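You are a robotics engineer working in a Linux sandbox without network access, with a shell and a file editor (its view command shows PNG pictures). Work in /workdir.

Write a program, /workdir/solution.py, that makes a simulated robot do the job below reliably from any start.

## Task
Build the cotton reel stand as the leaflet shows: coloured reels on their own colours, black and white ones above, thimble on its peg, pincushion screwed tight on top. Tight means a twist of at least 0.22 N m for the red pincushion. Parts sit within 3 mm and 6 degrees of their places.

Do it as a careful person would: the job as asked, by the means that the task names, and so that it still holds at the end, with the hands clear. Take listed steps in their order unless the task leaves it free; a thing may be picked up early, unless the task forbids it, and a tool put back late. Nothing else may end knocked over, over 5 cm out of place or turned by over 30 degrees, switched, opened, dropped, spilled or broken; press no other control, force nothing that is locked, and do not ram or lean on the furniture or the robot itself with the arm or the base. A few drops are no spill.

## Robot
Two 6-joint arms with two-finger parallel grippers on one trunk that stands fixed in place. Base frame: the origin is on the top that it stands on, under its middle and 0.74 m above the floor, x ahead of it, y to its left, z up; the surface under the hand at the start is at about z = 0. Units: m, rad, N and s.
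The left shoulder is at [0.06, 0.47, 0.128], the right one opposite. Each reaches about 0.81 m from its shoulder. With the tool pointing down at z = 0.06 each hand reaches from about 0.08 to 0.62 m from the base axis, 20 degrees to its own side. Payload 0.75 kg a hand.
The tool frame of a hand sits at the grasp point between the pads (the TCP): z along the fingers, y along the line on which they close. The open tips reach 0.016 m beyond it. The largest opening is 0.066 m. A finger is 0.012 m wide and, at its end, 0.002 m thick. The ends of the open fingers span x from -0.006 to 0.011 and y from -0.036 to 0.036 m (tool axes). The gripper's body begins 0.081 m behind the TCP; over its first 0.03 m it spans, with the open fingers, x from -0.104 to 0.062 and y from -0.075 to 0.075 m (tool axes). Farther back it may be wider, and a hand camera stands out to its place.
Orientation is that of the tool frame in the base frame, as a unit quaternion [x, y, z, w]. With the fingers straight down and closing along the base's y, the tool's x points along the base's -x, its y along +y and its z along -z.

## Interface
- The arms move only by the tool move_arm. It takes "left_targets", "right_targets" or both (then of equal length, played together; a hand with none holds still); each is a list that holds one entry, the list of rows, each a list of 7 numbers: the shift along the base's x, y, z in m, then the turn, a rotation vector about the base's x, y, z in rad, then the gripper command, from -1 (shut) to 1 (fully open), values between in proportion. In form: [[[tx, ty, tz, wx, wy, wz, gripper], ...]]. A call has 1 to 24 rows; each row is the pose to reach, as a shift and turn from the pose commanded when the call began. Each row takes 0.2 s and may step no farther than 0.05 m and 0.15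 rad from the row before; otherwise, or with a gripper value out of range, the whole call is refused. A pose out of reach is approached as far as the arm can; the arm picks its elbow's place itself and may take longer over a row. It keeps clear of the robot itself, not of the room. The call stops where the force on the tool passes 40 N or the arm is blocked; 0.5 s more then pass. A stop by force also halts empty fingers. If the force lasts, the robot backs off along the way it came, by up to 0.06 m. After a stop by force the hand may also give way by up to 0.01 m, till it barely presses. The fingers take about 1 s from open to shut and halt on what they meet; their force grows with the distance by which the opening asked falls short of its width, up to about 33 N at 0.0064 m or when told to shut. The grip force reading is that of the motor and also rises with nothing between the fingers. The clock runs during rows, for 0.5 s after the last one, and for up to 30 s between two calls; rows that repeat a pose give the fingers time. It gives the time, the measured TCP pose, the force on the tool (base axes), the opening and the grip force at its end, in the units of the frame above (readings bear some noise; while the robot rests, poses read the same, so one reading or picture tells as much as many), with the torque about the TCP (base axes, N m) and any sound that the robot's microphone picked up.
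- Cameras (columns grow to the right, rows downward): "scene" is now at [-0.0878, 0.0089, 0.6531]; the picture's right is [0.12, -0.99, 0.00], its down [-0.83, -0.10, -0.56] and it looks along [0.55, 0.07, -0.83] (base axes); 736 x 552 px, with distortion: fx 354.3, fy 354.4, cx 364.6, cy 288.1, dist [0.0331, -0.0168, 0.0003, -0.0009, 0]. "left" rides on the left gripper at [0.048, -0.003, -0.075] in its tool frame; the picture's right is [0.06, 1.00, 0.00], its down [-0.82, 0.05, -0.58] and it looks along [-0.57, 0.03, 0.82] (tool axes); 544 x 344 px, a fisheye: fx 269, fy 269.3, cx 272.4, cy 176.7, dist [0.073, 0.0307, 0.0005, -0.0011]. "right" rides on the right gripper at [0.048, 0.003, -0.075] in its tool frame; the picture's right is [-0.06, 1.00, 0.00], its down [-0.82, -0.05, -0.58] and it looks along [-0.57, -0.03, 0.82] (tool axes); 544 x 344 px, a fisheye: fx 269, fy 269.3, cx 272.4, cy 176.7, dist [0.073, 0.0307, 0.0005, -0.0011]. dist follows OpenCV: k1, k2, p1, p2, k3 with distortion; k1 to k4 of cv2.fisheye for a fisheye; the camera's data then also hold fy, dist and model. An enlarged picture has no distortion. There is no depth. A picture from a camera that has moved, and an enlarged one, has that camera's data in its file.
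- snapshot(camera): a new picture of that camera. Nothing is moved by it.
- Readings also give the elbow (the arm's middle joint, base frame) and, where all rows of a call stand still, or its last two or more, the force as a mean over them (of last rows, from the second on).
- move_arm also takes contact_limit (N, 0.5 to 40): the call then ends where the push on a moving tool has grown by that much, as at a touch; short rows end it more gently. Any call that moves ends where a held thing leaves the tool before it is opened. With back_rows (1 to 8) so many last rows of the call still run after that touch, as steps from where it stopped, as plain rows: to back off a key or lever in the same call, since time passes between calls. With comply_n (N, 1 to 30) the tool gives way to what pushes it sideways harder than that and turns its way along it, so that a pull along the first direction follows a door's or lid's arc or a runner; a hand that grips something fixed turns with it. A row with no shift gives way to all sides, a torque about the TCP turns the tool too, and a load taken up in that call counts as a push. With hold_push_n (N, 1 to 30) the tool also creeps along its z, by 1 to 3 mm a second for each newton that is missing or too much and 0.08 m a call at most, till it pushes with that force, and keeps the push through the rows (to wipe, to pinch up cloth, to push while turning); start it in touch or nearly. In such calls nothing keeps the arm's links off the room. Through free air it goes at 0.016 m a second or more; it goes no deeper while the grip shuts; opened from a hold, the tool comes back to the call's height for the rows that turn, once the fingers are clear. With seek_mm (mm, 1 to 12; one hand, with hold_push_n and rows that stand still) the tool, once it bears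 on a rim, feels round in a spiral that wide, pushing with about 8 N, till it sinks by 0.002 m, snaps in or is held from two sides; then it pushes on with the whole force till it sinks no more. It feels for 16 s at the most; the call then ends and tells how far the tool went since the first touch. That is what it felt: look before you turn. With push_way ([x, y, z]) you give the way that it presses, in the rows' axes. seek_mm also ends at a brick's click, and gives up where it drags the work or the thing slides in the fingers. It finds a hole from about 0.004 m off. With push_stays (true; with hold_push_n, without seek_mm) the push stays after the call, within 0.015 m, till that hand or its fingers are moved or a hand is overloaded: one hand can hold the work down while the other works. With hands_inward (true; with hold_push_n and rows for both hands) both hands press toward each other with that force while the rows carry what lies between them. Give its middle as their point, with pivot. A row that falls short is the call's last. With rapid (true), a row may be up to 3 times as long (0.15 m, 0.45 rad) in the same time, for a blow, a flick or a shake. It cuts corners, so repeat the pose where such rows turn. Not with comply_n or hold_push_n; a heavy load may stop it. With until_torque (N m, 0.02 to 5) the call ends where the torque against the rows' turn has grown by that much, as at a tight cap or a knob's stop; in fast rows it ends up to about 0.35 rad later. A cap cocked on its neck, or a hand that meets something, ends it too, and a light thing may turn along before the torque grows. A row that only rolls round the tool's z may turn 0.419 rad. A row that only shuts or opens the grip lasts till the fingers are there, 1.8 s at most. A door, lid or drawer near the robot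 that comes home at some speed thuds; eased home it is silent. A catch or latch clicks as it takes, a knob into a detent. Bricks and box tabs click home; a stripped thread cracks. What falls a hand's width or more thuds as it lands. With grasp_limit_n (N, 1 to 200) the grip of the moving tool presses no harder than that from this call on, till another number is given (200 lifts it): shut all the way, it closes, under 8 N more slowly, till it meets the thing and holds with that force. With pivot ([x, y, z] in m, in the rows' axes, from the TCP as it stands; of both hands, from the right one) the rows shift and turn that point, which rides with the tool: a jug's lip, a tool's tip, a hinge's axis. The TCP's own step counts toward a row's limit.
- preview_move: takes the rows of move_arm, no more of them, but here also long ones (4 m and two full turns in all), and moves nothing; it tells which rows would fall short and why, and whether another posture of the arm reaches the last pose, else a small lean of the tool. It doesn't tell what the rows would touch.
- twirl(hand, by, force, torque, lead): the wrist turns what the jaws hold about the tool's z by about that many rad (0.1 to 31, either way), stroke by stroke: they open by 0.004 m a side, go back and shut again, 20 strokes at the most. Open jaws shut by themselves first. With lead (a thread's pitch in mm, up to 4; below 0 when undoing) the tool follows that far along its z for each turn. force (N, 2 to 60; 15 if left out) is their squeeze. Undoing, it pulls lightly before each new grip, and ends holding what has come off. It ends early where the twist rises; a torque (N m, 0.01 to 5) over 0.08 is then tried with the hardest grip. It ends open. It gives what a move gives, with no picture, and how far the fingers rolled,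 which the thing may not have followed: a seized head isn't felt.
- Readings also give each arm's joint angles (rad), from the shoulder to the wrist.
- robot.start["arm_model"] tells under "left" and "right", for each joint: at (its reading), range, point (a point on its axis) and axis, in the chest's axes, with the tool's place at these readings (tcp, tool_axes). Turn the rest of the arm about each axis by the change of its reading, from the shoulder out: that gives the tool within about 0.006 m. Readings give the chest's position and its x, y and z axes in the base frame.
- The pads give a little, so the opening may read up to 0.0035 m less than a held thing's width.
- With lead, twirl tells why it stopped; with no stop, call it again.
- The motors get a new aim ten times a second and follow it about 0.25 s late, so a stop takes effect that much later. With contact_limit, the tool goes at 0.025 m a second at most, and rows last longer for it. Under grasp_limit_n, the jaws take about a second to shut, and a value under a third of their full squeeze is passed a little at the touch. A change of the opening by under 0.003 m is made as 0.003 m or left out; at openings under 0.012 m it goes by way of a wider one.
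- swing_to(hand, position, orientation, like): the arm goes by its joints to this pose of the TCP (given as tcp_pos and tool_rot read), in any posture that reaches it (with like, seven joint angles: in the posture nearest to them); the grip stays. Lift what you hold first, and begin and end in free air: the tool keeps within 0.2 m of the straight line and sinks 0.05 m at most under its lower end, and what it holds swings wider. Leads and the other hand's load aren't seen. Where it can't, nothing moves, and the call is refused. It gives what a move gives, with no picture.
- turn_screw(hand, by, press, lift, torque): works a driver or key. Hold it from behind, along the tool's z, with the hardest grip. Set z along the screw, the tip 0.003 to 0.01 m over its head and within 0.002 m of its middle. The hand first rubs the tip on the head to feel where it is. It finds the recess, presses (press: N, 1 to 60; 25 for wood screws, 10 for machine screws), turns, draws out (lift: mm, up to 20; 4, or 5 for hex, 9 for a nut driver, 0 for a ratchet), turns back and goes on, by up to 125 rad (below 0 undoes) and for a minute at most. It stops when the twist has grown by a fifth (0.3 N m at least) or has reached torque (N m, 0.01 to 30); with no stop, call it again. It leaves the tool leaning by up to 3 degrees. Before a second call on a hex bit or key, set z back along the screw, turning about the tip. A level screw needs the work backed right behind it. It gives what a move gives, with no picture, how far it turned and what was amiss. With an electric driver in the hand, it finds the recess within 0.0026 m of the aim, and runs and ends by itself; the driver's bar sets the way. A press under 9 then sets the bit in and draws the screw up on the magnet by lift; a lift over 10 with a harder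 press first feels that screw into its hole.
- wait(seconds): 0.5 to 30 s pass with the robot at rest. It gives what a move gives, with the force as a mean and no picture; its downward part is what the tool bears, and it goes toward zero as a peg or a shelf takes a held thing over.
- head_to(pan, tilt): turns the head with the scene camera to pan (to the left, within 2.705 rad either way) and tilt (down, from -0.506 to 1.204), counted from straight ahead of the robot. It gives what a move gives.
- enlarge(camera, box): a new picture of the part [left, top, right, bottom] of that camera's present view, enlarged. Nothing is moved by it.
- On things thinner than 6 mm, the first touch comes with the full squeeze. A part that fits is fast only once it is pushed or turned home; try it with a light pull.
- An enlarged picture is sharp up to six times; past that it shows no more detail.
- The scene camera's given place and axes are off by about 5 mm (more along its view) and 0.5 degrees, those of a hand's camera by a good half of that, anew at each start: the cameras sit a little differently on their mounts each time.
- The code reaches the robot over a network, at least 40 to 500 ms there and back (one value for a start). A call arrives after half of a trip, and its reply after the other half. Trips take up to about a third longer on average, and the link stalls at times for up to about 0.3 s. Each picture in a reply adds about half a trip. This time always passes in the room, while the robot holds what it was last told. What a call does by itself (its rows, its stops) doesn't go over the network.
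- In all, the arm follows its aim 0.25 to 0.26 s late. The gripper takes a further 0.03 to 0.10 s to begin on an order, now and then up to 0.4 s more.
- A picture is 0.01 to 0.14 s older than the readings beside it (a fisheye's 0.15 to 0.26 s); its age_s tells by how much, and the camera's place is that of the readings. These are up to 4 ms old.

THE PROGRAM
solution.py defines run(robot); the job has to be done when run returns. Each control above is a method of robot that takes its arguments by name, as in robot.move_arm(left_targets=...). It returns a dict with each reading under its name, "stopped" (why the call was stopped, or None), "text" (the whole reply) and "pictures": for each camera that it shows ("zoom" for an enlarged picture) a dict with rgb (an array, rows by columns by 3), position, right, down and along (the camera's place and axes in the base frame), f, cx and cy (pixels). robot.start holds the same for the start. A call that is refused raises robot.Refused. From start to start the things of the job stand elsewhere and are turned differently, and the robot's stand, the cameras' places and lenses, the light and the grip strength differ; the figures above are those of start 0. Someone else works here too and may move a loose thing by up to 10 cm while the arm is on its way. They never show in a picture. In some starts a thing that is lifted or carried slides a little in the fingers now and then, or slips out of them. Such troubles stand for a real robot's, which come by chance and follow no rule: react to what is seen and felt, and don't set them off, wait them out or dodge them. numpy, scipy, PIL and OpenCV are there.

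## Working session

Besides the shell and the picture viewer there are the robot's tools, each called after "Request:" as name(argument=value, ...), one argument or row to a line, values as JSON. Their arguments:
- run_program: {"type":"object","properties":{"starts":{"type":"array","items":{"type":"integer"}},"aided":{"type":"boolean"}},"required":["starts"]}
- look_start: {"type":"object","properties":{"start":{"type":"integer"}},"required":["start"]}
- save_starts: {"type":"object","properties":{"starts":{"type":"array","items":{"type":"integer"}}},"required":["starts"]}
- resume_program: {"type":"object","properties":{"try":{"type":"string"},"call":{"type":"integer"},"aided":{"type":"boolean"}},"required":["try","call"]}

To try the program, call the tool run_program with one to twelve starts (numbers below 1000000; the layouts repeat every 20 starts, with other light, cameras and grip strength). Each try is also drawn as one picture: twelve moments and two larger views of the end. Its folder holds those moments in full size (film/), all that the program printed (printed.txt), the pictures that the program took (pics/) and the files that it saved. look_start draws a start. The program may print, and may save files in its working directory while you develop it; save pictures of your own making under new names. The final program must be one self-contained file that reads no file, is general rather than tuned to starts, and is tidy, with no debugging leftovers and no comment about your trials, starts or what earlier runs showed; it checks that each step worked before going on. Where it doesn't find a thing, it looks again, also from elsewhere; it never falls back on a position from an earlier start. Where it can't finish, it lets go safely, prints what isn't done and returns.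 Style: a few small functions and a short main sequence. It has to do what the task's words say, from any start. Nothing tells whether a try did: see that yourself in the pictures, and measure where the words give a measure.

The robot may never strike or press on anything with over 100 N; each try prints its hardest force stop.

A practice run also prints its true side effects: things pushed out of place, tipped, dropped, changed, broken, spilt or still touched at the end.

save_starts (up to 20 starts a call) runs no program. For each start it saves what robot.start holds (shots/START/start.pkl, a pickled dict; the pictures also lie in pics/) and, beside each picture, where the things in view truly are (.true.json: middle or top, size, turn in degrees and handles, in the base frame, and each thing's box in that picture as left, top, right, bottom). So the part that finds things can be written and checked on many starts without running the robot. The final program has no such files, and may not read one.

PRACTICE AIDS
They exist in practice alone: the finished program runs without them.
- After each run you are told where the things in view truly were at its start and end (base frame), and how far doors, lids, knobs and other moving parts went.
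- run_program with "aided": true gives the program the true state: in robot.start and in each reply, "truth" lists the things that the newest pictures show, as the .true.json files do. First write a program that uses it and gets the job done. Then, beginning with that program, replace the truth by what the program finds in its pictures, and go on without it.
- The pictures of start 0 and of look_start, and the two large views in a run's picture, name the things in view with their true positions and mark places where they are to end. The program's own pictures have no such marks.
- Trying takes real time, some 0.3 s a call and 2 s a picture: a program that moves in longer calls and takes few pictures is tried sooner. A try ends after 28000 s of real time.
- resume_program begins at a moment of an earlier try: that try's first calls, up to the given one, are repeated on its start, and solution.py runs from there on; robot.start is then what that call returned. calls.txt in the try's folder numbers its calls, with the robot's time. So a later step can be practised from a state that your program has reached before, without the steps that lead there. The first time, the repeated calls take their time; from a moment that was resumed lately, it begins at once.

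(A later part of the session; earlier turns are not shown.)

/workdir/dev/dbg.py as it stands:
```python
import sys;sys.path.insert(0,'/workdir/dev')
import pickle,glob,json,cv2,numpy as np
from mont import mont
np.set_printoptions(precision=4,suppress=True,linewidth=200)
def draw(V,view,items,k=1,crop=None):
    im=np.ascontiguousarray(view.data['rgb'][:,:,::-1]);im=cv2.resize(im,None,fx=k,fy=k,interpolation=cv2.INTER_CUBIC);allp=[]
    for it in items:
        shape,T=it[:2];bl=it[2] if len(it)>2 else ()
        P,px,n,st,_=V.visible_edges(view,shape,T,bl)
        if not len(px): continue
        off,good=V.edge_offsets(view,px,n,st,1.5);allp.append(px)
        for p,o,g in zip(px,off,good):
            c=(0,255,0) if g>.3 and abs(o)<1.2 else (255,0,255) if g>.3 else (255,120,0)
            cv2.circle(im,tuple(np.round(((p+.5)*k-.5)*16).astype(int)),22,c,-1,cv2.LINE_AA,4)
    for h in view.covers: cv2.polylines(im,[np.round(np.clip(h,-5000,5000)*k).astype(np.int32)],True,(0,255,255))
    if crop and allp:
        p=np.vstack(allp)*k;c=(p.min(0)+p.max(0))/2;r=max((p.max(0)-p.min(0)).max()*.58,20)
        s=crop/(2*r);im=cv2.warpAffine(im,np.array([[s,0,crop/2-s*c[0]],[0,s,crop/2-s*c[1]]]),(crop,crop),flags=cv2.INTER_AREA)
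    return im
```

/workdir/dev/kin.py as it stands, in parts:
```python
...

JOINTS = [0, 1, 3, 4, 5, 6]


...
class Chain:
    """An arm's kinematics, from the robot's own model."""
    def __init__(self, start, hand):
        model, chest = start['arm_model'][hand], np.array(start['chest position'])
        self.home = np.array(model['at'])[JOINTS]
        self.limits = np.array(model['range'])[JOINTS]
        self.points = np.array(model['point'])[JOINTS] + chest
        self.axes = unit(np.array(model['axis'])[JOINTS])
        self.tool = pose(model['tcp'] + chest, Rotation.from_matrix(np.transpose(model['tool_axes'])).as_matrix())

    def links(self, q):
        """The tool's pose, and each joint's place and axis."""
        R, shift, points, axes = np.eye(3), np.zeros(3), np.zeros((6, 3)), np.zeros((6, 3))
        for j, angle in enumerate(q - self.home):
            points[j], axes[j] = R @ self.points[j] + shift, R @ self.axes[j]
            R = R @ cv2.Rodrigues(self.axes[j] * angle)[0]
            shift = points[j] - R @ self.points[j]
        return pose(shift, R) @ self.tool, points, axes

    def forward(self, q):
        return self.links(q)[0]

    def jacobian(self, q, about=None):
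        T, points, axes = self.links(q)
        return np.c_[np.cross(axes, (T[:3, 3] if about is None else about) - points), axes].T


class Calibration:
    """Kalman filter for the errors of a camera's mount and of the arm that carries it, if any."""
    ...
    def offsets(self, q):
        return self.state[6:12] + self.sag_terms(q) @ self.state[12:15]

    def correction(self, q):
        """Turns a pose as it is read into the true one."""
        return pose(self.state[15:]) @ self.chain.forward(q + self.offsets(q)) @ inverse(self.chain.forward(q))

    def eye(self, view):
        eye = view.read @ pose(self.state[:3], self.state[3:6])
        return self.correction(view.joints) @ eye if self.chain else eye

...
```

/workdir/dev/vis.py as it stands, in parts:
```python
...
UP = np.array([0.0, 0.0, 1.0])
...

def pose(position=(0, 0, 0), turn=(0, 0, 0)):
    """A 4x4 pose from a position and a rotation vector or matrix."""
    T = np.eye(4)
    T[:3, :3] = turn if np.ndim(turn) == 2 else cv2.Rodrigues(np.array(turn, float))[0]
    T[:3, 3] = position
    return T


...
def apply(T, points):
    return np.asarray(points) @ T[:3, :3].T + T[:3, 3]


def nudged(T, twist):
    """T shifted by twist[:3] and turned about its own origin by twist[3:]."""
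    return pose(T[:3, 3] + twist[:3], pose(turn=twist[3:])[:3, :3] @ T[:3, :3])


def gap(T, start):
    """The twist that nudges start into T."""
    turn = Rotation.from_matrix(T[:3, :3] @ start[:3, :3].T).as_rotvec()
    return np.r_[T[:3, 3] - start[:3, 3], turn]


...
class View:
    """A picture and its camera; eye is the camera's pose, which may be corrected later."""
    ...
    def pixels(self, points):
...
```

```bash
cd /workdir; cat solution.py; cat dev/cal4.py; ls runs/005_start7 runs/005_start7/pics | head -60; cat shots/0/pics/000_scene.true.json | head -c 1800
```

```text
import numpy as np, time, pickle
from scipy.spatial.transform import Rotation as Rot
np.set_printoptions(precision=4,suppress=True,linewidth=200)
DOWN=Rot.from_quat([0,1,0,0])
def ori(yaw=0,pitch=0):
    return Rot.from_euler('z',yaw,degrees=True)*Rot.from_euler('y',-pitch,degrees=True)*DOWN
class Arm:
    def __init__(s,robot,h):
        s.r=robot;s.h=h;s.last=robot.start;s.g=1.0
        s.p=np.array(robot.start[h+'_tcp_pos']);s.R=Rot.from_quat(robot.start[h+'_tool_rot'])
    def pos(s): return np.array(s.last[s.h+'_tcp_pos'])
    def rot(s): return Rot.from_quat(s.last[s.h+'_tool_rot'])
    def go(s,p=None,R=None,g=None,step=0.045,hold=0,**kw):
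        p=s.p if p is None else np.array(p,float);R=s.R if R is None else R
        if g is not None: s.g=g
        d=p-s.p;w=(R*s.R.inv()).as_rotvec()
        n=int(max(1,np.ceil(np.linalg.norm(d)/step),np.ceil(np.linalg.norm(w)/0.14)))
        if n+hold>24:
            s.go(s.p+d/2,Rot.from_rotvec(w/2)*s.R,step=step);return s.go(p,R,step=step,hold=hold,**kw)
        rows=[[*map(float,d*min(1,k/n)),*map(float,w*min(1,k/n)),s.g] for k in range(1,n+1+hold)]
        t=time.time()
        s.last=s.r.move_arm(**{s.h+'_targets':[rows]},**kw)
        s.p=p;s.R=R
        print(s.h,'cmd',p,'err mm',(s.pos()-p)*1e3,'deg',np.degrees((s.rot()*R.inv()).as_rotvec()),'F',s.last[s.h+'_force'],'w',s.last[s.h+'_gripper_width'],s.last['stopped'],'t',s.last['time_s'],'real %.1f'%(time.time()-t),list(s.last.get('pictures',{})))
        return s.last
class Kin:
    def __init__(s,start,h):
        m=start['arm_model'][h];k=[0,1,3,4,5,6]
        s.at=np.array(m['at'])[k];s.rng=np.array(m['range'])[k]
        c=np.array(start['chest position']);s.pt=np.array(m['point'])[k]+c
        s.ax=np.array(m['axis'])[k];s.ax/=np.linalg.norm(s.ax,axis=1)[:,None]
        s.tcp=np.array(m['tcp'])+c;s.R=Rot.from_matrix(np.array(m['tool_axes']).T).as_matrix()
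    def fk(s,q):
        R=np.eye(3);t=np.zeros(3);P=[];A=[]
        for p,a,d in zip(s.pt,s.ax,q-s.at):
            P.append(R@p+t);A.append(R@a)
            R=R@Rot.from_rotvec(a*d).as_matrix();t=P[-1]-R@p
        p=R@s.tcp+t;A=np.array(A)
        return p,R@s.R,np.hstack([np.cross(A,p-np.array(P)),A]).T
    def ik(s,p,R,q=None):
        q=s.at.copy() if q is None else q.copy()
        for i in range(60):
            p1,R1,J=s.fk(q);e=np.r_[p-p1,Rot.from_matrix(R@R1.T).as_rotvec()]
            if np.abs(e).max()<1e-6:break
            d=np.linalg.solve(J.T@J+1e-6*np.eye(6),J.T@e);q=np.clip(q+d*min(1,.3/np.abs(d).max()),s.rng[:,0],s.rng[:,1])
        return q,np.abs(e).max()
def run(robot):
    import io,contextlib
    log=[];rng=np.random.default_rng(1)
    with contextlib.redirect_stdout(io.StringIO()):
        f=[t for t in robot.start['truth'] if 'foot' in t['name']][0];y=np.radians(f['yaw'])
        c=np.r_[np.array(f['centre'][:2])+.0195*np.array([-np.sin(y),np.cos(y)]),0]
        A={h:Arm(robot,h) for h in ('left','right')}
        park={h:([.22,.5*s,.25],ori(-20*s,10)) for h,s in (('left',1),('right',-1))}
        for h in A: A[h].go(A[h].p*[1,1,0]+[0,0,max(.23,A[h].p[2])],ori(0,15))
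        for h in A: A[h].go(*park[h])
        for h in A:
            a=A[h];K=Kin(robot.start,h);sy=.47 if h=='left' else -.47;q=K.at
            def pic():
                r=robot.snapshot(camera=h);log.append((h,a.p.copy(),a.R.as_matrix(),a.last,r['pictures'][h]))
            n=0
            while n<14:
                az=np.degrees(np.arctan2(c[1]-sy,c[0]-.06));yaw=az+rng.uniform(-50,50);pitch=rng.uniform(0,40);R=ori(yaw,pitch)
                ray=R.apply([-np.sin(.33),0,np.cos(.33)]);p=c-ray*rng.uniform(.2,.36)-R.apply([.048,0,-.075])+rng.uniform(-.03,.03,3)
                if p[2]<(.21 if np.hypot(*(p-c)[:2])<.11 else .12) or np.hypot(p[0],p[1])<.2 or p[0]<.1 or p[0]>.42 or np.hypot(p[0]-.06,p[1]-sy)<.22: continue
                up=np.r_[p[:2],max(p[2],.215)]
                q1,e=K.ik(up,R.as_matrix(),q)
                if e>1e-4 or q1[2]<.5 or q1[4]>2.1: continue
                q=q1;n+=1
                a.go(np.r_[a.p[:2],max(a.p[2],.215)]);a.go(up,R);a.go(p,hold=2);pic()
                if n in (3,9):
                    for d in np.vstack([np.eye(3),-np.eye(3),-np.eye(3),np.eye(3)])[[0,3,6,9,1,4,7,10,2,5,8,11]]:
                        a.go(a.p+d*.008,hold=1);pic()
            a.go(np.r_[a.p[:2],max(a.p[2],.215)]);a.go(*park[h])
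    for l in log: l[4]['rgb']=np.array(l[4]['rgb'])
    pickle.dump((robot.start,log),open('log.pkl','wb'))
from dbg import *
from vis import *
from base0 import Kin
out=pickle.load(open('/tmp/kin.pkl','rb'))
def carry(P,X): return np.block([[np.eye(3),np.cross(np.eye(3),P)*-1*-1],[np.zeros((3,3)),np.eye(3)]])@X
def sk(v): return np.array([[0,-v[2],v[1]],[v[2],0,-v[0]],[-v[1],v[0],0]])
def feats(K,q,tool,F,eye,play):
    J=K.fk(q)[2];p=tool[:3,3];R=tool[:3,:3]
    mount=np.block([[R,0*R],[0*R,R]])
    world=np.block([[np.eye(3),-sk(p-F[:3,3])],[0*R,np.eye(3)]])
    scale=np.r_[eye[:3,3]-F[:3,3]-[0,0,.022],0,0,0][:,None]
    wr=p-R[:,2]*.1
    lever=lambda j,pt: -(J[:3,j]+np.cross(J[3:,j],pt-p))[2]
    w0=p-R[:,2]*.2
    g=np.c_[J[:,1]*lever(1,w0),J[:,1]*lever(1,wr),J[:,2]*lever(2,w0),J[:,2]*lever(2,wr),J[:,3]*lever(3,wr),J[:,4]*lever(4,wr)]
    return dict(off=J,mount=mount,world=world,scale=scale,grav=g,gain=J*(q-K.at),play=J*play,sin=np.c_[J*np.sin(q),J*np.cos(q)])
for n,(st,F,D) in out.items():
  for h in ('left','right'):
    K=Kin(st,h);A=[];Y=[];qc=None
    for d in D:
        if d[0]!=h: continue
        r=d[3];tool=pose(r[h+'_tcp_pos'],Rotation.from_quat(r[h+'_tool_rot']).as_matrix())
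        true=d[5]@inverse(d[4])@tool;Y.append(gap(true,tool))
        q=np.array(r[h+'_joint angles'])[[0,1,3,4,5,6]];qc=K.ik(d[1],d[2],q)[0]
        A.append((q,qc,tool,d[5]))
    dq=np.array([a[0]-a[1] for a in A]);dq-=(dq.max(0)+dq.min(0))/2
    A=[feats(K,a[0],a[2],F,a[3],np.tanh(x/.004)) for a,x in zip(A,dq)]
    Y=np.array(Y);W=np.array([1,1,1,.25,.25,.25])/.0004
    sig=dict(off=.03,mount=np.array([.003]*3+[.006]*3),world=np.array([.0005,.0005,.002,.0002,.0002,.006]),scale=.01,grav=.05,gain=.02,play=.005,sin=.02)
    for use in (['off','mount','world','scale'],['off','mount','world','scale','grav'],['off','mount','world','scale','grav','gain'],['off','mount','world','scale','grav','play']):
        X=np.array([np.hstack([a[k]*sig[k] for k in use]) for a in A]);Xw=(X*W[:,None]).reshape(-1,X.shape[2])
        c=np.linalg.solve(Xw.T@Xw+np.eye(X.shape[2]),Xw.T@(Y*W).ravel());e=Y-X@c
        i=0;par={}
        for k in use: m=A[0][k].shape[1];par[k]=(c[i:i+m]*sig[k]*1e3).round(1);i+=m
        print(n,h,use[-1],'rms mm',(e[:,:3].std(0)*1e3).round(2),'deg',np.degrees(e[:,3:].std(0)).round(2),par[use[-1]] if use[-1]!='gain' else '',*( [par['scale'],par['mount'][:3]] if use[-1]=='grav' else []))
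runs/005_start7:
calls.txt
film
film.png
log.pkl
pics
printed.txt
solution.py

runs/005_start7/pics:
000_left.json
000_left.png
000_right.json
000_right.png
000_scene.json
000_scene.png
001_zoom.json
001_zoom.png
002_zoom.json
002_zoom.png
003_zoom.json
003_zoom.png
004_zoom.json
004_zoom.png
005_zoom.json
005_zoom.png
006_zoom.json
006_zoom.png
007_zoom.json
007_zoom.png
008_zoom.json
008_zoom.png
009_zoom.json
009_zoom.png
010_zoom.json
010_zoom.png
014_right.json
014_right.png
015_zoom.json
015_zoom.png
017_right.json
017_right.png
018_zoom.json
018_zoom.png
023_right.json
023_right.png
024_zoom.json
024_zoom.png
027_right.json
027_right.png
028_zoom.json
028_zoom.png
033_right.json
033_right.png
034_zoom.json
034_zoom.png
036_right.json
036_right.png
037_zoom.json
037_zoom.png
{"time_s": 0.0, "things": [{"name": "reel stand foot", "centre": [0.391, 0.033, 0.087], "size": [0.196, 0.235, 0.174], "yaw": -102.0, "tilt": 0, "foot_top_z": [0.0, 0.174], "box": [343, 210, 431, 316]}, {"name": "red cotton reel", "centre": [0.508, 0.268, 0.021], "size": [0.032, 0.03, 0.042], "yaw": 13.0, "tilt": 0, "foot_top_z": [0.0, 0.042], "box": [286, 209, 301, 230]}, {"name": "orange cotton reel", "centre": [0.145, -0.08, 0.021], "size": [0.032, 0.03, 0.042], "yaw": -51.0, "tilt": 0, "foot_top_z": [0.0, 0.042], "box": [424, 367, 444, 392]}, {"name": "yellow cotton reel", "centre": [0.291, 0.26, 0.021], "size": [0.032, 0.03, 0.042], "yaw": -156.0, "tilt": 0, "foot_top_z": [0.0, 0.042], "box": [264, 282, 283, 305]}, {"name": "green cotton reel", "centre": [0.289, 0.413, 0.021], "size": [0.032, 0.03, 0.042], "yaw": -131.0, "tilt": 0, "foot_top_z": [0.0, 0.042], "box": [191, 275, 215, 298]}, {"name": "teal cotton reel", "centre": [0.358, -0.214, 0.021], "size": [0.032, 0.03, 0.042], "yaw": -87.0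, "tilt": 0, "foot_top_z": [0.0, 0.042], "box": [489, 278, 510, 302]}, {"name": "blue cotton reel", "centre": [0.463, 0.389, 0.021], "size": [0.032, 0.03, 0.042], "yaw": 77.0, "tilt": 0, "foot_top_z": [0.0, 0.042], "box": [231, 217, 249, 239]}, {"name": "purple cotton reel", "centre": [0.366, 0.406, 0.021], "size": [0.032, 0.03, 0.042], "yaw": -116.0, "tilt": 0, "foot_top_z": [0.0, 0.042], "box": [209, 248, 229, 270]}, {"name": "pink cotton reel", "centre": [0.202, 0.334, 0.021], "size": [0.032, 0.03, 0.042], "yaw": -28.0, "tilt": 0, "foot_top_z": [0.0, 0.042], "box": [214, 315, 237, 339]}, {"name": "white cotton reel", "centre": [0.407, -0.233, 0.021], "size": [0.032, 0.03, 0.042], "yaw": -88.0, "tilt": 0, "foot_top_z": [0.0, 0.042], "box": [496, 260, 517, 282]}, {"name": "bla
```

View /workdir/shots/3/pics/000_scene.png

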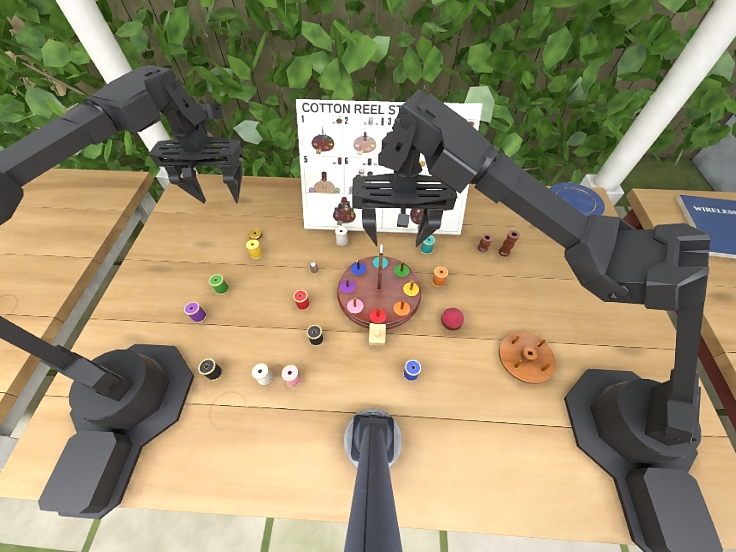

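```bash
cd /workdir; cat dev/mont.py; python3 - <<'E'
import cv2,numpy as np
ims=[cv2.imread(f'shots/{n}/pics/000_scene.png')[90:460,60:680] for n in (0,1,2,4,5,6,8,9,11,12,13,14)]
cv2.imwrite('/tmp/m.png',np.vstack([np.hstack(ims[i:i+3]) for i in range(0,12,3)]))
E
```

```text
import sys,cv2,numpy as np
def mont(files,cols,out='/tmp/a.png',scale=1,label=True):
    ims=[cv2.imread(f) if isinstance(f,str) else f for f in files]
    h=max(i.shape[0] for i in ims);w=max(i.shape[1] for i in ims)
    rows=(len(ims)+cols-1)//cols
    M=np.zeros((rows*h,cols*w,3),np.uint8)
    for k,i in enumerate(ims):
        y,x=k//cols*h,k%cols*w
        M[y:y+i.shape[0],x:x+i.shape[1]]=i
        if label and isinstance(files[k],str): cv2.putText(M,files[k].split('/')[-1][:-4],(x+3,y+16),0,0.55,(0,255,255),2)
    if scale!=1: M=cv2.resize(M,None,fx=scale,fy=scale,interpolation=cv2.INTER_AREA)
    cv2.imwrite(out,M)
if __name__=='__main__':
    mont(sys.argv[4:],int(sys.argv[2]),sys.argv[1],float(sys.argv[3]))
```

View /tmp/m.png

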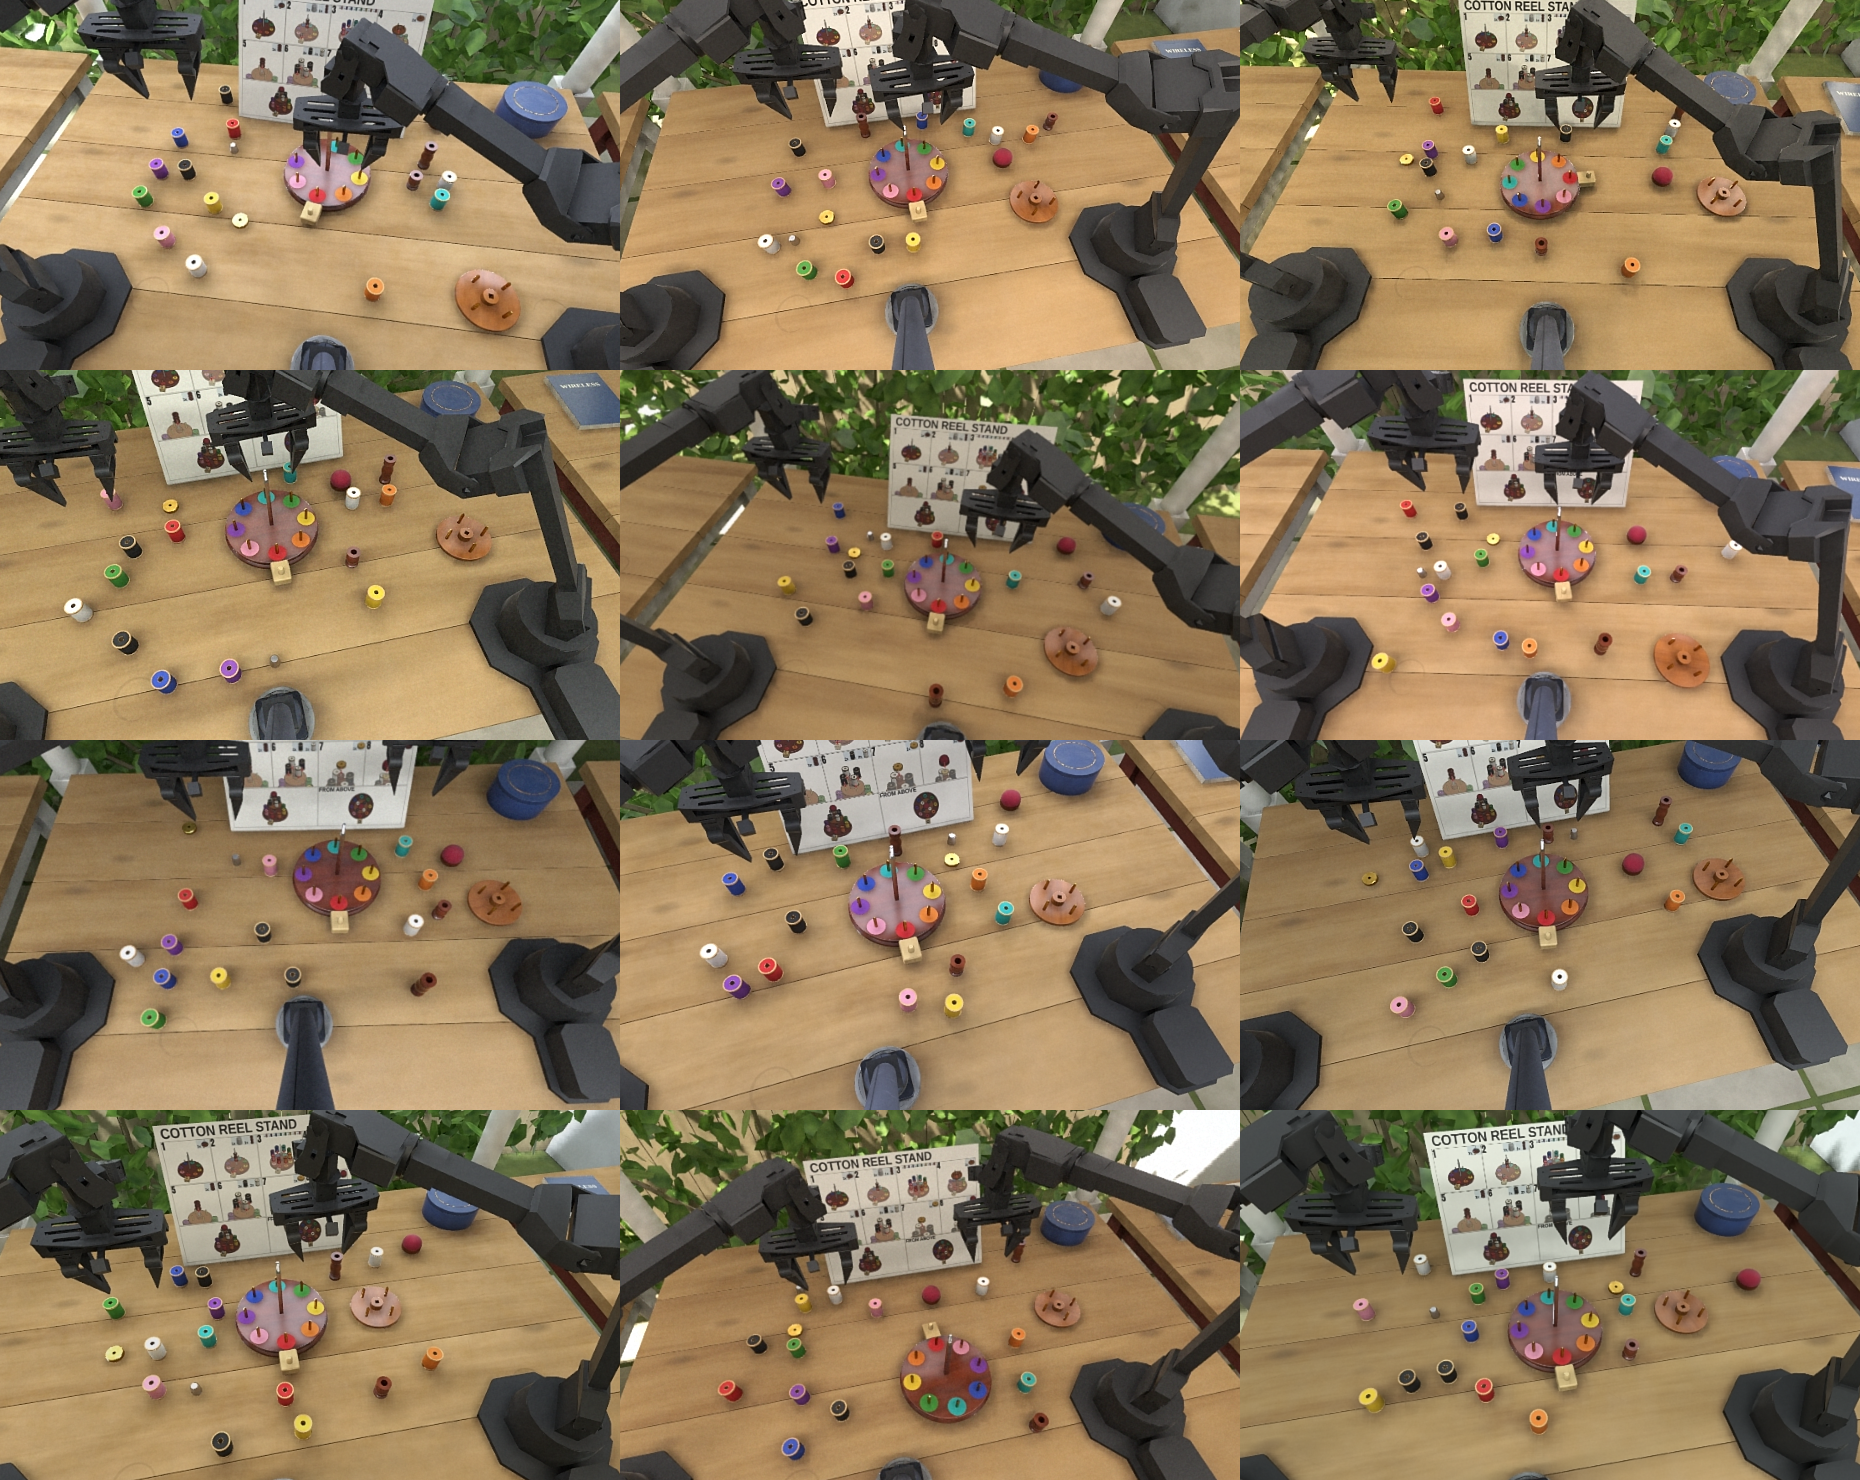

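```bash
cd /workdir; python3 - <<'E'
import sys;sys.path.insert(0,'dev')
from dbg import *
from parts import *
for n in (0,3):
  st=pickle.load(open(f'shots/{n}/start.pkl','rb'))
  for h in ('left','right'):
    c=Chain(st,h);T,P,A=c.links(np.zeros(6));print(n,h,'\n',np.c_[P,A,c.limits],'\n',T[:3])
print([ (k,v) for k,v in st.items() if k not in('pictures','arm_model','text','truth')])
for n in range(20):
    st=pickle.load(open(f'shots/{n}/start.pkl','rb'));tr=json.load(open(f'shots/{n}/pics/000_scene.true.json'))['things']
    S=[Chain(st,h).points[0] for h in('left','right')]
    f=tr[0];y=np.radians(f['yaw']);F=np.array(f['centre'][:2])+.0195*np.array([-np.sin(y),np.cos(y)])
    d=[(round(min(np.linalg.norm(t['centre'][:2]-s[:2]) for s in S),2),t['name'].split()[0]) for t in tr[1:]]
    print(n,S[0][:2],F.round(2),[round(float(np.linalg.norm(F-s[:2])),3) for s in S],[(float(a),b) for a,b in sorted(d)[:1]+sorted(d)[-2:]])
z=json.load(open('runs/005_start7/pics/001_zoom.json'));print(z);print(json.load(open('runs/005_start7/pics/000_scene.json')))
E
```

```text
0 left 
 [[ 0.06    0.4701  0.0801  0.      0.     -1.     -3.0543  3.0543]
 [ 0.06    0.4701  0.1281  0.      1.      0.     -1.8151  1.2217]
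 [ 0.1195  0.4701  0.4281  0.      1.      0.      0.0349  3.1067]
 [ 0.1196  0.4701  0.6281 -0.0001 -0.     -1.     -3.0543  3.0543]
 [ 0.1196  0.4701  0.7281 -0.0001  1.      0.     -1.8326  2.1991]
 [ 0.1195  0.4701  0.8329  0.      0.     -1.     -3.0543  3.0543]] 
 [[ 1.      0.0007 -0.0008  0.1195]
 [-0.0007  1.     -0.      0.4701]
 [ 0.0008  0.      1.      0.9279]]
0 right 
 [[ 0.06   -0.4699  0.0801  0.      0.      1.     -3.0543  3.0543]
 [ 0.06   -0.4699  0.1281  0.      1.      0.     -1.8151  1.2217]
 [ 0.1196 -0.4699  0.4281  0.      1.      0.      0.0349  3.1067]
 [ 0.1195 -0.4699  0.6281 -0.      0.0001  1.     -3.0543  3.0543]
 [ 0.1195 -0.4699  0.7282  0.      1.      0.     -1.8326  2.1991]
 [ 0.1196 -0.4699  0.833   0.0001 -0.0001  1.     -3.0543  3.0543]] 
 [[ 1.     -0.0007 -0.0007  0.1195]
 [ 0.0007  1.     -0.0001 -0.4699]
 [ 0.0007  0.0001  1.      0.9279]]
3 left 
 [[ 0.0601  0.4701  0.08    0.      0.     -1.     -3.0543  3.0543]
 [ 0.0601  0.4701  0.128   0.0001  1.      0.     -1.8151  1.2217]
 [ 0.1196  0.4701  0.428   0.0001  1.     -0.      0.0349  3.1067]
 [ 0.1196  0.4701  0.628   0.     -0.     -1.     -3.0543  3.0543]
 [ 0.1195  0.4701  0.728   0.      1.      0.     -1.8326  2.1991]
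 [ 0.1195  0.4701  0.8328 -0.0001  0.     -1.     -3.0543  3.0543]] 
 [[ 1.      0.0009 -0.0007  0.1195]
 [-0.0009  1.     -0.0001  0.4701]
 [ 0.0007  0.0001  1.      0.9278]]
3 right 
 [[ 0.0601 -0.4699  0.08    0.      0.      1.     -3.0543  3.0543]
 [ 0.0601 -0.4699  0.128   0.      1.      0.     -1.8151  1.2217]
 [ 0.1196 -0.4699  0.428   0.      1.     -0.      0.0349  3.1067]
 [ 0.1196 -0.4699  0.628  -0.0001 -0.      1.     -3.0543  3.0543]
 [ 0.1196 -0.4699  0.728  -0.      1.      0.0001 -1.8326  2.1991]
 [ 0.1195 -0.4699  0.8328 -0.0002 -0.0001  1.     -3.0543  3.0543]] 
 [[ 1.     -0.0008 -0.001   0.1194]
 [ 0.0008  1.     -0.0001 -0.4699]
 [ 0.001   0.0001  1.      0.9278]]
[('stopped', None), ('time_s', 0.0), ('left_tcp_pos', [0.4, 0.3271, 0.217]), ('left_tool_rot', [0.001, 1.0, 0.002, -0.007]), ('left_force', [1.0, -0.2, 0.1]), ('left_torque', [0.0, -0.04, 0.02]), ('left_gripper_width', 0.066), ('left_finger_force', 0.1), ('left_joint angles', [0.396, 0.04, 0.0, 1.559, 0.002, 1.557, 0.394]), ('left_elbow', [0.126, 0.4421, 0.425]), ('right_tcp_pos', [0.2883, -0.0249, 0.2396]), ('right_tool_rot', [-0.002, 1.0, -0.007, -0.003]), ('right_force', [-0.8, -0.6, 0.1]), ('right_torque', [0.01, 0.02, -0.01]), ('right_gripper_width', 0.066), ('right_finger_force', 0.1), ('right_joint angles', [1.098, 0.611, 0.0, 0.623, 0.002, 1.925, 1.094]), ('right_elbow', [0.161, -0.2741, 0.34]), ('chest position', [0.0001, 0.0001, 0.128]), ('chest axes', [[1.0, 0.0, 0.0], [0.0, 1.0, 0.0], [0.0, 0.0, 1.0]]), ('head pan, tilt', [0.061, 0.993])]
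0 [0.06   0.4701] [0.41 0.03] [0.563, 0.609] [(0.2, 'pink'), (0.49, 'red'), (0.59, 'black')]
1 [0.06 0.47] [ 0.33 -0.04] [0.577, 0.508] [(0.21, 'round'), (0.56, 'blue'), (0.59, 'long')]
2 [0.0599 0.4701] [0.34 0.02] [0.528, 0.57] [(0.23, 'green'), (0.55, 'yellow'), (0.61, 'black')]
3 [0.0601 0.4701] [0.33 0.  ] [0.54, 0.54] [(0.15, 'black'), (0.53, 'teal'), (0.56, 'white')]
4 [0.0598 0.4699] [ 0.39 -0.05] [0.612, 0.535] [(0.22, 'round'), (0.5, 'pink'), (0.58, 'teal')]
5 [0.06   0.4699] [0.38 0.05] [0.525, 0.608] [(0.2, 'black'), (0.52, 'blue'), (0.59, 'red')]
6 [0.06   0.4701] [ 0.35 -0.02] [0.572, 0.535] [(0.15, 'yellow'), (0.44, 'orange'), (0.47, 'black')]
7 [0.0601 0.4699] [0.29 0.05] [0.481, 0.569] [(0.14, 'blue'), (0.48, 'purple'), (0.6, 'teal')]
8 [0.0601 0.4699] [ 0.33 -0.08] [0.613, 0.47] [(0.16, 'white'), (0.46, 'silver'), (0.5, 'pink')]
9 [0.0602 0.4698] [ 0.33 -0.09] [0.625, 0.466] [(0.2, 'round'), (0.55, 'black'), (0.62, 'green')]
10 [0.0598 0.4701] [ 0.33 -0.1 ] [0.629, 0.455] [(0.19, 'round'), (0.58, 'pink'), (0.59, 'blue')]
11 [0.0599 0.4701] [ 0.32 -0.1 ] [0.621, 0.453] [(0.2, 'orange'), (0.53, 'yellow'), (0.61, 'purple')]
12 [0.06   0.4699] [ 0.38 -0.05] [0.61, 0.527] [(0.21, 'orange'), (0.55, 'blue'), (0.57, 'black')]
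13 [0.0599 0.47  ] [ 0.2  -0.12] [0.61, 0.372] [(0.2, 'teal'), (0.55, 'white'), (0.58, 'pink')]
14 [0.0601 0.4699] [ 0.33 -0.1 ] [0.629, 0.455] [(0.27, 'yellow'), (0.57, 'white'), (0.62, 'purple')]
15 [0.0601 0.47  ] [ 0.33 -0.12] [0.651, 0.437] [(0.19, 'round'), (0.55, 'yellow'), (0.57, 'silver')]
16 [0.0601 0.47  ] [ 0.36 -0.06] [0.605, 0.51] [(0.23, 'round'), (0.63, 'black'), (0.64, 'long')]
17 [0.0599 0.47  ] [ 0.32 -0.04] [0.574, 0.505] [(0.23, 'blue'), (0.6, 'silver'), (0.64, 'white')]
18 [0.06 0.47] [ 0.34 -0.07] [0.607, 0.493] [(0.21, 'silver'), (0.57, 'pink'), (0.64, 'white')]
19 [0.0601 0.4699] [0.28 0.07] [0.452, 0.587] [(0.2, 'pink'), (0.5, 'green'), (0.57, 'blue')]
{'position': [-0.1008, -0.0042, 0.6406], 'right': [-0.0702, -0.9975, 0.0], 'down': [-0.919, 0.0647, -0.3889], 'along': [0.388, -0.0273, -0.9213], 'f': 2108.4, 'cx': 184.6, 'cy': 656.8, 'age_s': 0.051}
{'position': [-0.1008, -0.0042, 0.6406], 'right': [-0.0702, -0.9975, 0.0], 'down': [-0.919, 0.0647, -0.3889], 'along': [0.388, -0.0273, -0.9213], 'f': 314.5, 'cx': 364.6, 'cy': 288.1, 'fy': 314.7, 'dist': [0.0331, -0.0168, 0.0003, -0.0009, 0], 'model': 'radial', 'age_s': 0.032}
```

```bash
cd /workdir; python3 - <<'E'
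import re
s=open('dev/kin.py').read()
s=s.replace('''JOINTS = [0, 1, 3, 4, 5, 6]
''','''
# ---------------------------------------------------------------- kinematics

JOINTS = [0, 1, 3, 4, 5, 6]
''')
s=s.replace('''        self.tool = pose(model['tcp'] + chest, Rotation.from_matrix(np.transpose(model['tool_axes'])).as_matrix())
''','''        self.tool = pose(model['tcp'] + chest, Rotation.from_matrix(np.transpose(model['tool_axes'])).as_matrix())
        upright, (_, self.shoulder, elbow, _, wrist, _), axes = self.links(np.zeros(6))
        self.lengths = np.linalg.norm([elbow - self.shoulder, wrist - elbow, upright[:3, 3] - wrist], axis=1)
        self.crook, self.sense = np.arctan2(*(elbow - self.shoulder)[::2]), np.sign(axes[0, 2])
''')
s=s.replace('''    def jacobian(self''','''    def solve(self, T):
        """The joint angles, elbow up, that bring the tool to pose T or else nearest to it."""
        upper, fore, hand = self.lengths
        x, y, z = T[:3, 3] - hand * T[:3, 2] - self.shoulder
        bend = np.arccos(np.clip((x * x + y * y + z * z - upper ** 2 - fore ** 2) / (2 * upper * fore), -1, 1))
        lean = np.arctan2(np.hypot(x, y), z) - np.arctan2(fore * np.sin(bend), upper + fore * np.cos(bend))
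        waist = np.arctan2(y, x)
        M = (turned(UP * waist) @ turned([0, lean + bend, 0])).T @ T[:3, :3]
        waist, roll, spin = self.sense * np.array([waist, np.arctan2(M[1, 2], M[0, 2]), np.arctan2(M[2, 1], -M[2, 0])])
        return np.array([waist, lean - self.crook, bend + self.crook, roll, np.arccos(np.clip(M[2, 2], -1, 1)), spin])

    def jacobian(self''')
s=s.replace("R = R @ cv2.Rodrigues(self.axes[j] * angle)[0]","R = R @ turned(self.axes[j] * angle)")
open('dev/kin.py','w').write(s)
s=open('dev/vis.py').read()
s=s.replace('''def pose(position''','''def turned(vector):
    return cv2.Rodrigues(np.array(vector, float))[0]


def pose(position''')
s=s.replace("cv2.Rodrigues(np.array(turn, float))[0]","turned(turn)").replace("pose(turn=twist[3:])[:3, :3]","turned(twist[3:])")
open('dev/vis.py','w').write(s)
E
cat > dev/arm.py <<'E'
from parts import *


# ---------------------------------------------------------------- the arms

WIDEST = 0.066
FINGER_CORNERS = np.array([[0.0105, -0.0005, 0.016], [-0.001, -0.0005, 0.016], [0.0105, 0.003, 0.016],
                           [-0.006, -0.001, -0.055], [0.02, 0.02, -0.034], [0, 0.03, -0.055], [0.022, 0.06, -0.04]])


class Trouble(Exception):
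    """A step didn't go as planned."""


class Arm:
    """Moves an arm in true poses, making up for its calibration and for the friction of its joints."""

    def __init__(self, robot, hand):
        self.robot, self.hand, self.chain = robot, hand, Chain(robot.start, hand)
        self.calibration = Calibration(self.chain)
        self.take(robot.start)
        self.aim, self.opening = self.joints, WIDEST
        self.bias, self.way = np.zeros(6), np.zeros(6)
        self.play = np.array([0.004, 0.012, 0.01, 0.005, 0.008, 0.005])
        self.usual_play = self.play.copy()

    def take(self, reply):
        coarse = np.array(reply[self.hand + '_joint angles'])[JOINTS]
        miss = reply[self.hand + '_tcp_pos'] - self.chain.forward(coarse)[:3, 3]
        self.joints = coarse + np.linalg.pinv(self.chain.jacobian(coarse)[:3]) @ miss
        self.width, self.reply = reply[self.hand + '_gripper_width'], reply

    def tool(self, q=None):
        q = self.joints if q is None else q
        return self.calibration.correction(q) @ self.chain.forward(q)

    def joints_for(self, T):
        q = self.chain.solve(nudged(T, np.r_[-self.calibration.state[15:], 0, 0, 0]))
        return q - self.calibration.offsets(q)

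    def send(self, aims, **options):
        """Play joint aims as rows; after a stop, the robot's aim is set anew where the arm is."""
        for first in range(0, len(aims), 20):
            start, some = self.chain.forward(self.aim), aims[first:first + 20]
            rows = [[*gap(self.chain.forward(q), start).tolist(), 2 * self.opening / WIDEST - 1] for q in some]
            reply = self.robot.move_arm(**{self.hand + '_targets': [rows]}, **options)
            self.take(reply)
            self.aim = some[-1]
            if reply['stopped']:
                self.aim = self.joints + self.bias
                raise Trouble(f"the {self.hand} arm was stopped: {reply['stopped']}")

    def follow(self, goals, pace=1.0, free=True):
        """Go through joint postures. In free air, learn how far each joint trails its aim."""
        aims, q, start, way = [self.aim], self.joints, self.joints, self.way
        for goal in goals:
            moves = abs(goal - q) > 0.0007
            way, q = np.where(moves, np.sign(goal - q), way), np.where(moves, goal, q)
            aim = np.where(moves, goal + self.bias + way * self.play, aims[-1])
            steps = [gap(self.chain.forward(a + (aim - aims[-1]) / 4), self.chain.forward(a))
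                     for a in np.linspace(aims[-1], aim, 4, endpoint=False)]
            size = 4 * (np.linalg.norm(np.reshape(steps, (4, 2, 3)), axis=2) / [0.045, 0.135]).max() / pace
            aims += list(np.linspace(aims[-1], aim, int(size) + 2)[1:])
        self.send(aims[1:] + aims[-1:])
        if free:
            surprise = (self.aim - self.joints - self.bias - way * self.play) * (q != start)
            share = 0.4 * (way * self.way < 0) * (abs(q - start).max() < 0.15)
            self.bias = self.bias + (1 - share) * surprise
            self.play = np.clip(self.play + share * way * surprise, 0.4 * self.usual_play, 1.8 * self.usual_play)
        self.way = way

    def line(self, T, step=0.02, free=True):
        """Go straight to pose T, gently at both ends."""
        start = self.tool()
        twist = gap(T, start)
        length = max(np.linalg.norm(twist[:3]), 0.2 * np.linalg.norm(twist[3:]), 1e-6)
        marks = np.linspace(0.001, length - 0.002, int(length / step) + 2) if length > 0.005 else []
        self.follow([self.joints_for(nudged(start, twist * s / length)) for s in [*marks, length]], free=free)

    def settle(self, T, within=0.0007):
        """Go to pose T and correct what is missing."""
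        for _ in range(5):
            miss = np.linalg.norm(gap(T, self.tool()) * [1, 1, 1, 0.08, 0.08, 0.08])
            if miss < within:
                break
            self.line(T)

    def grip(self, opening, **options):
        self.opening = float(min(opening, WIDEST))
        self.send([self.aim], **options)

    def look(self):
        """A calibrated picture from the hand's camera, with the fingers masked."""
        reply = self.robot.snapshot(camera=self.hand)
        self.take(reply)
        view = View(reply['pictures'][self.hand])
        view.joints = self.joints
        view.eye = self.calibration.eye(view)
        for side in (-1, 1):
            corners = apply(self.tool(), (FINGER_CORNERS + [0, self.width / 2, 0]) * [1, side, 1])
            view.covers.append(cv2.convexHull(view.pixels(corners).astype(np.float32))[:, 0])
        return view


def pointing(position, yaw, pitch):
    """A tool pose with the fingers down, leaning by pitch so that they point toward yaw."""
    return pose(position, turned(UP * yaw) @ turned([0, np.pi - pitch, 0]))
E
cat > dev/build.py <<'E'
import sys,re
final='--final' in sys.argv
mods=[a for a in sys.argv[1:] if not a.startswith('--')]
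out=[]
def add(name,seen=set()):
    if name in seen: return
    seen.add(name);body=[]
    for l in open(f'/workdir/dev/{name}.py').read().split('\n'):
        m=re.match(r'from (\w+) import \*',l)
        if m: add(m[1]);continue
        if final and l.rstrip().endswith('# dev'): continue
        body.append(l)
    out.append('\n'.join(body).strip('\n'))
for m in mods: add(m)
open('/workdir/solution.py','w').write('\n\n\n'.join(out)+'\n')
import py_compile;py_compile.compile('/workdir/solution.py',cfile='/tmp/x.pyc',doraise=True)
print('built',sum(o.count('\n')+3 for o in out),'lines')
E
cat > dev/x_collect.py <<'E'
from arm import *
import pickle,time
np.set_printoptions(precision=1,suppress=True,linewidth=200)
def run(robot):
    A=[Arm(robot,h) for h in ('left','right')]
    for a in A:
        T=a.tool();T[2,3]=max(T[2,3],.24)
        q=a.joints_for(pointing([.3,a.chain.shoulder[1],.28],0,.25))
        a.follow([a.joints_for(pointing(T[:3,3],np.arctan2(*(T[:2,3]-a.chain.shoulder[:2])[::-1]),.3)),q])
    robot.head_to(pan=0,tilt=1.0)
    r=robot.snapshot(camera='scene');pics=[r['pictures']['scene']]
    for top in (130,260,390):
        for left in (0,176,352,528):
            pics.append(robot.enlarge(camera='scene',box=[left,top,left+208,top+156])['pictures']['zoom'])
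    for p in pics: p['rgb']=np.array(p['rgb'])
    pickle.dump((robot.start,pics,[a.joints for a in A]),open('log.pkl','wb'))
    print('time_s' in r)
E
python3 dev/build.py x_collect; python3 - <<'E'
import sys;sys.path.insert(0,'/workdir/dev')
from dbg import *
from arm import *
st=pickle.load(open(f'/workdir/shots/3/start.pkl','rb'))
for h in ('left','right'):
    c=Chain(st,h);e=[]
    for i in range(200):
        q=np.random.uniform([-2,-1,.5,-2,.2,-3],[2,1,2.5,2,2,3]);T=c.forward(q);q1=c.solve(T);e.append(abs(gap(c.forward(q1),T)))
    print(np.max(e,0),c.lengths,c.crook)
E
```

```text
built 643 lines
[0.0002 0.0002 0.0002 0.0012 0.0012 0.0012] [0.3058 0.3    0.1998] 0.19582732472111636
[0.0003 0.0003 0.0002 0.0013 0.0012 0.0012] [0.3059 0.3    0.1998] 0.19582872649471797
```

```bash
cd /workdir; python3 - <<'E'
s=open('dev/arm.py').read()
s=s.replace('''        q = self.chain.solve(nudged(T, np.r_[-self.calibration.state[15:], 0, 0, 0]))
        return q - self.calibration.offsets(q)
''','''        q = ideal = self.chain.solve(T)
        for _ in range(3):
            q = q + (ideal - self.chain.solve(self.tool(q)) + np.pi) % (2 * np.pi) - np.pi
        return q
''')
open('dev/arm.py','w').write(s)
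E
python3 dev/build.py x_collect
```

```text
built 645 lines
```

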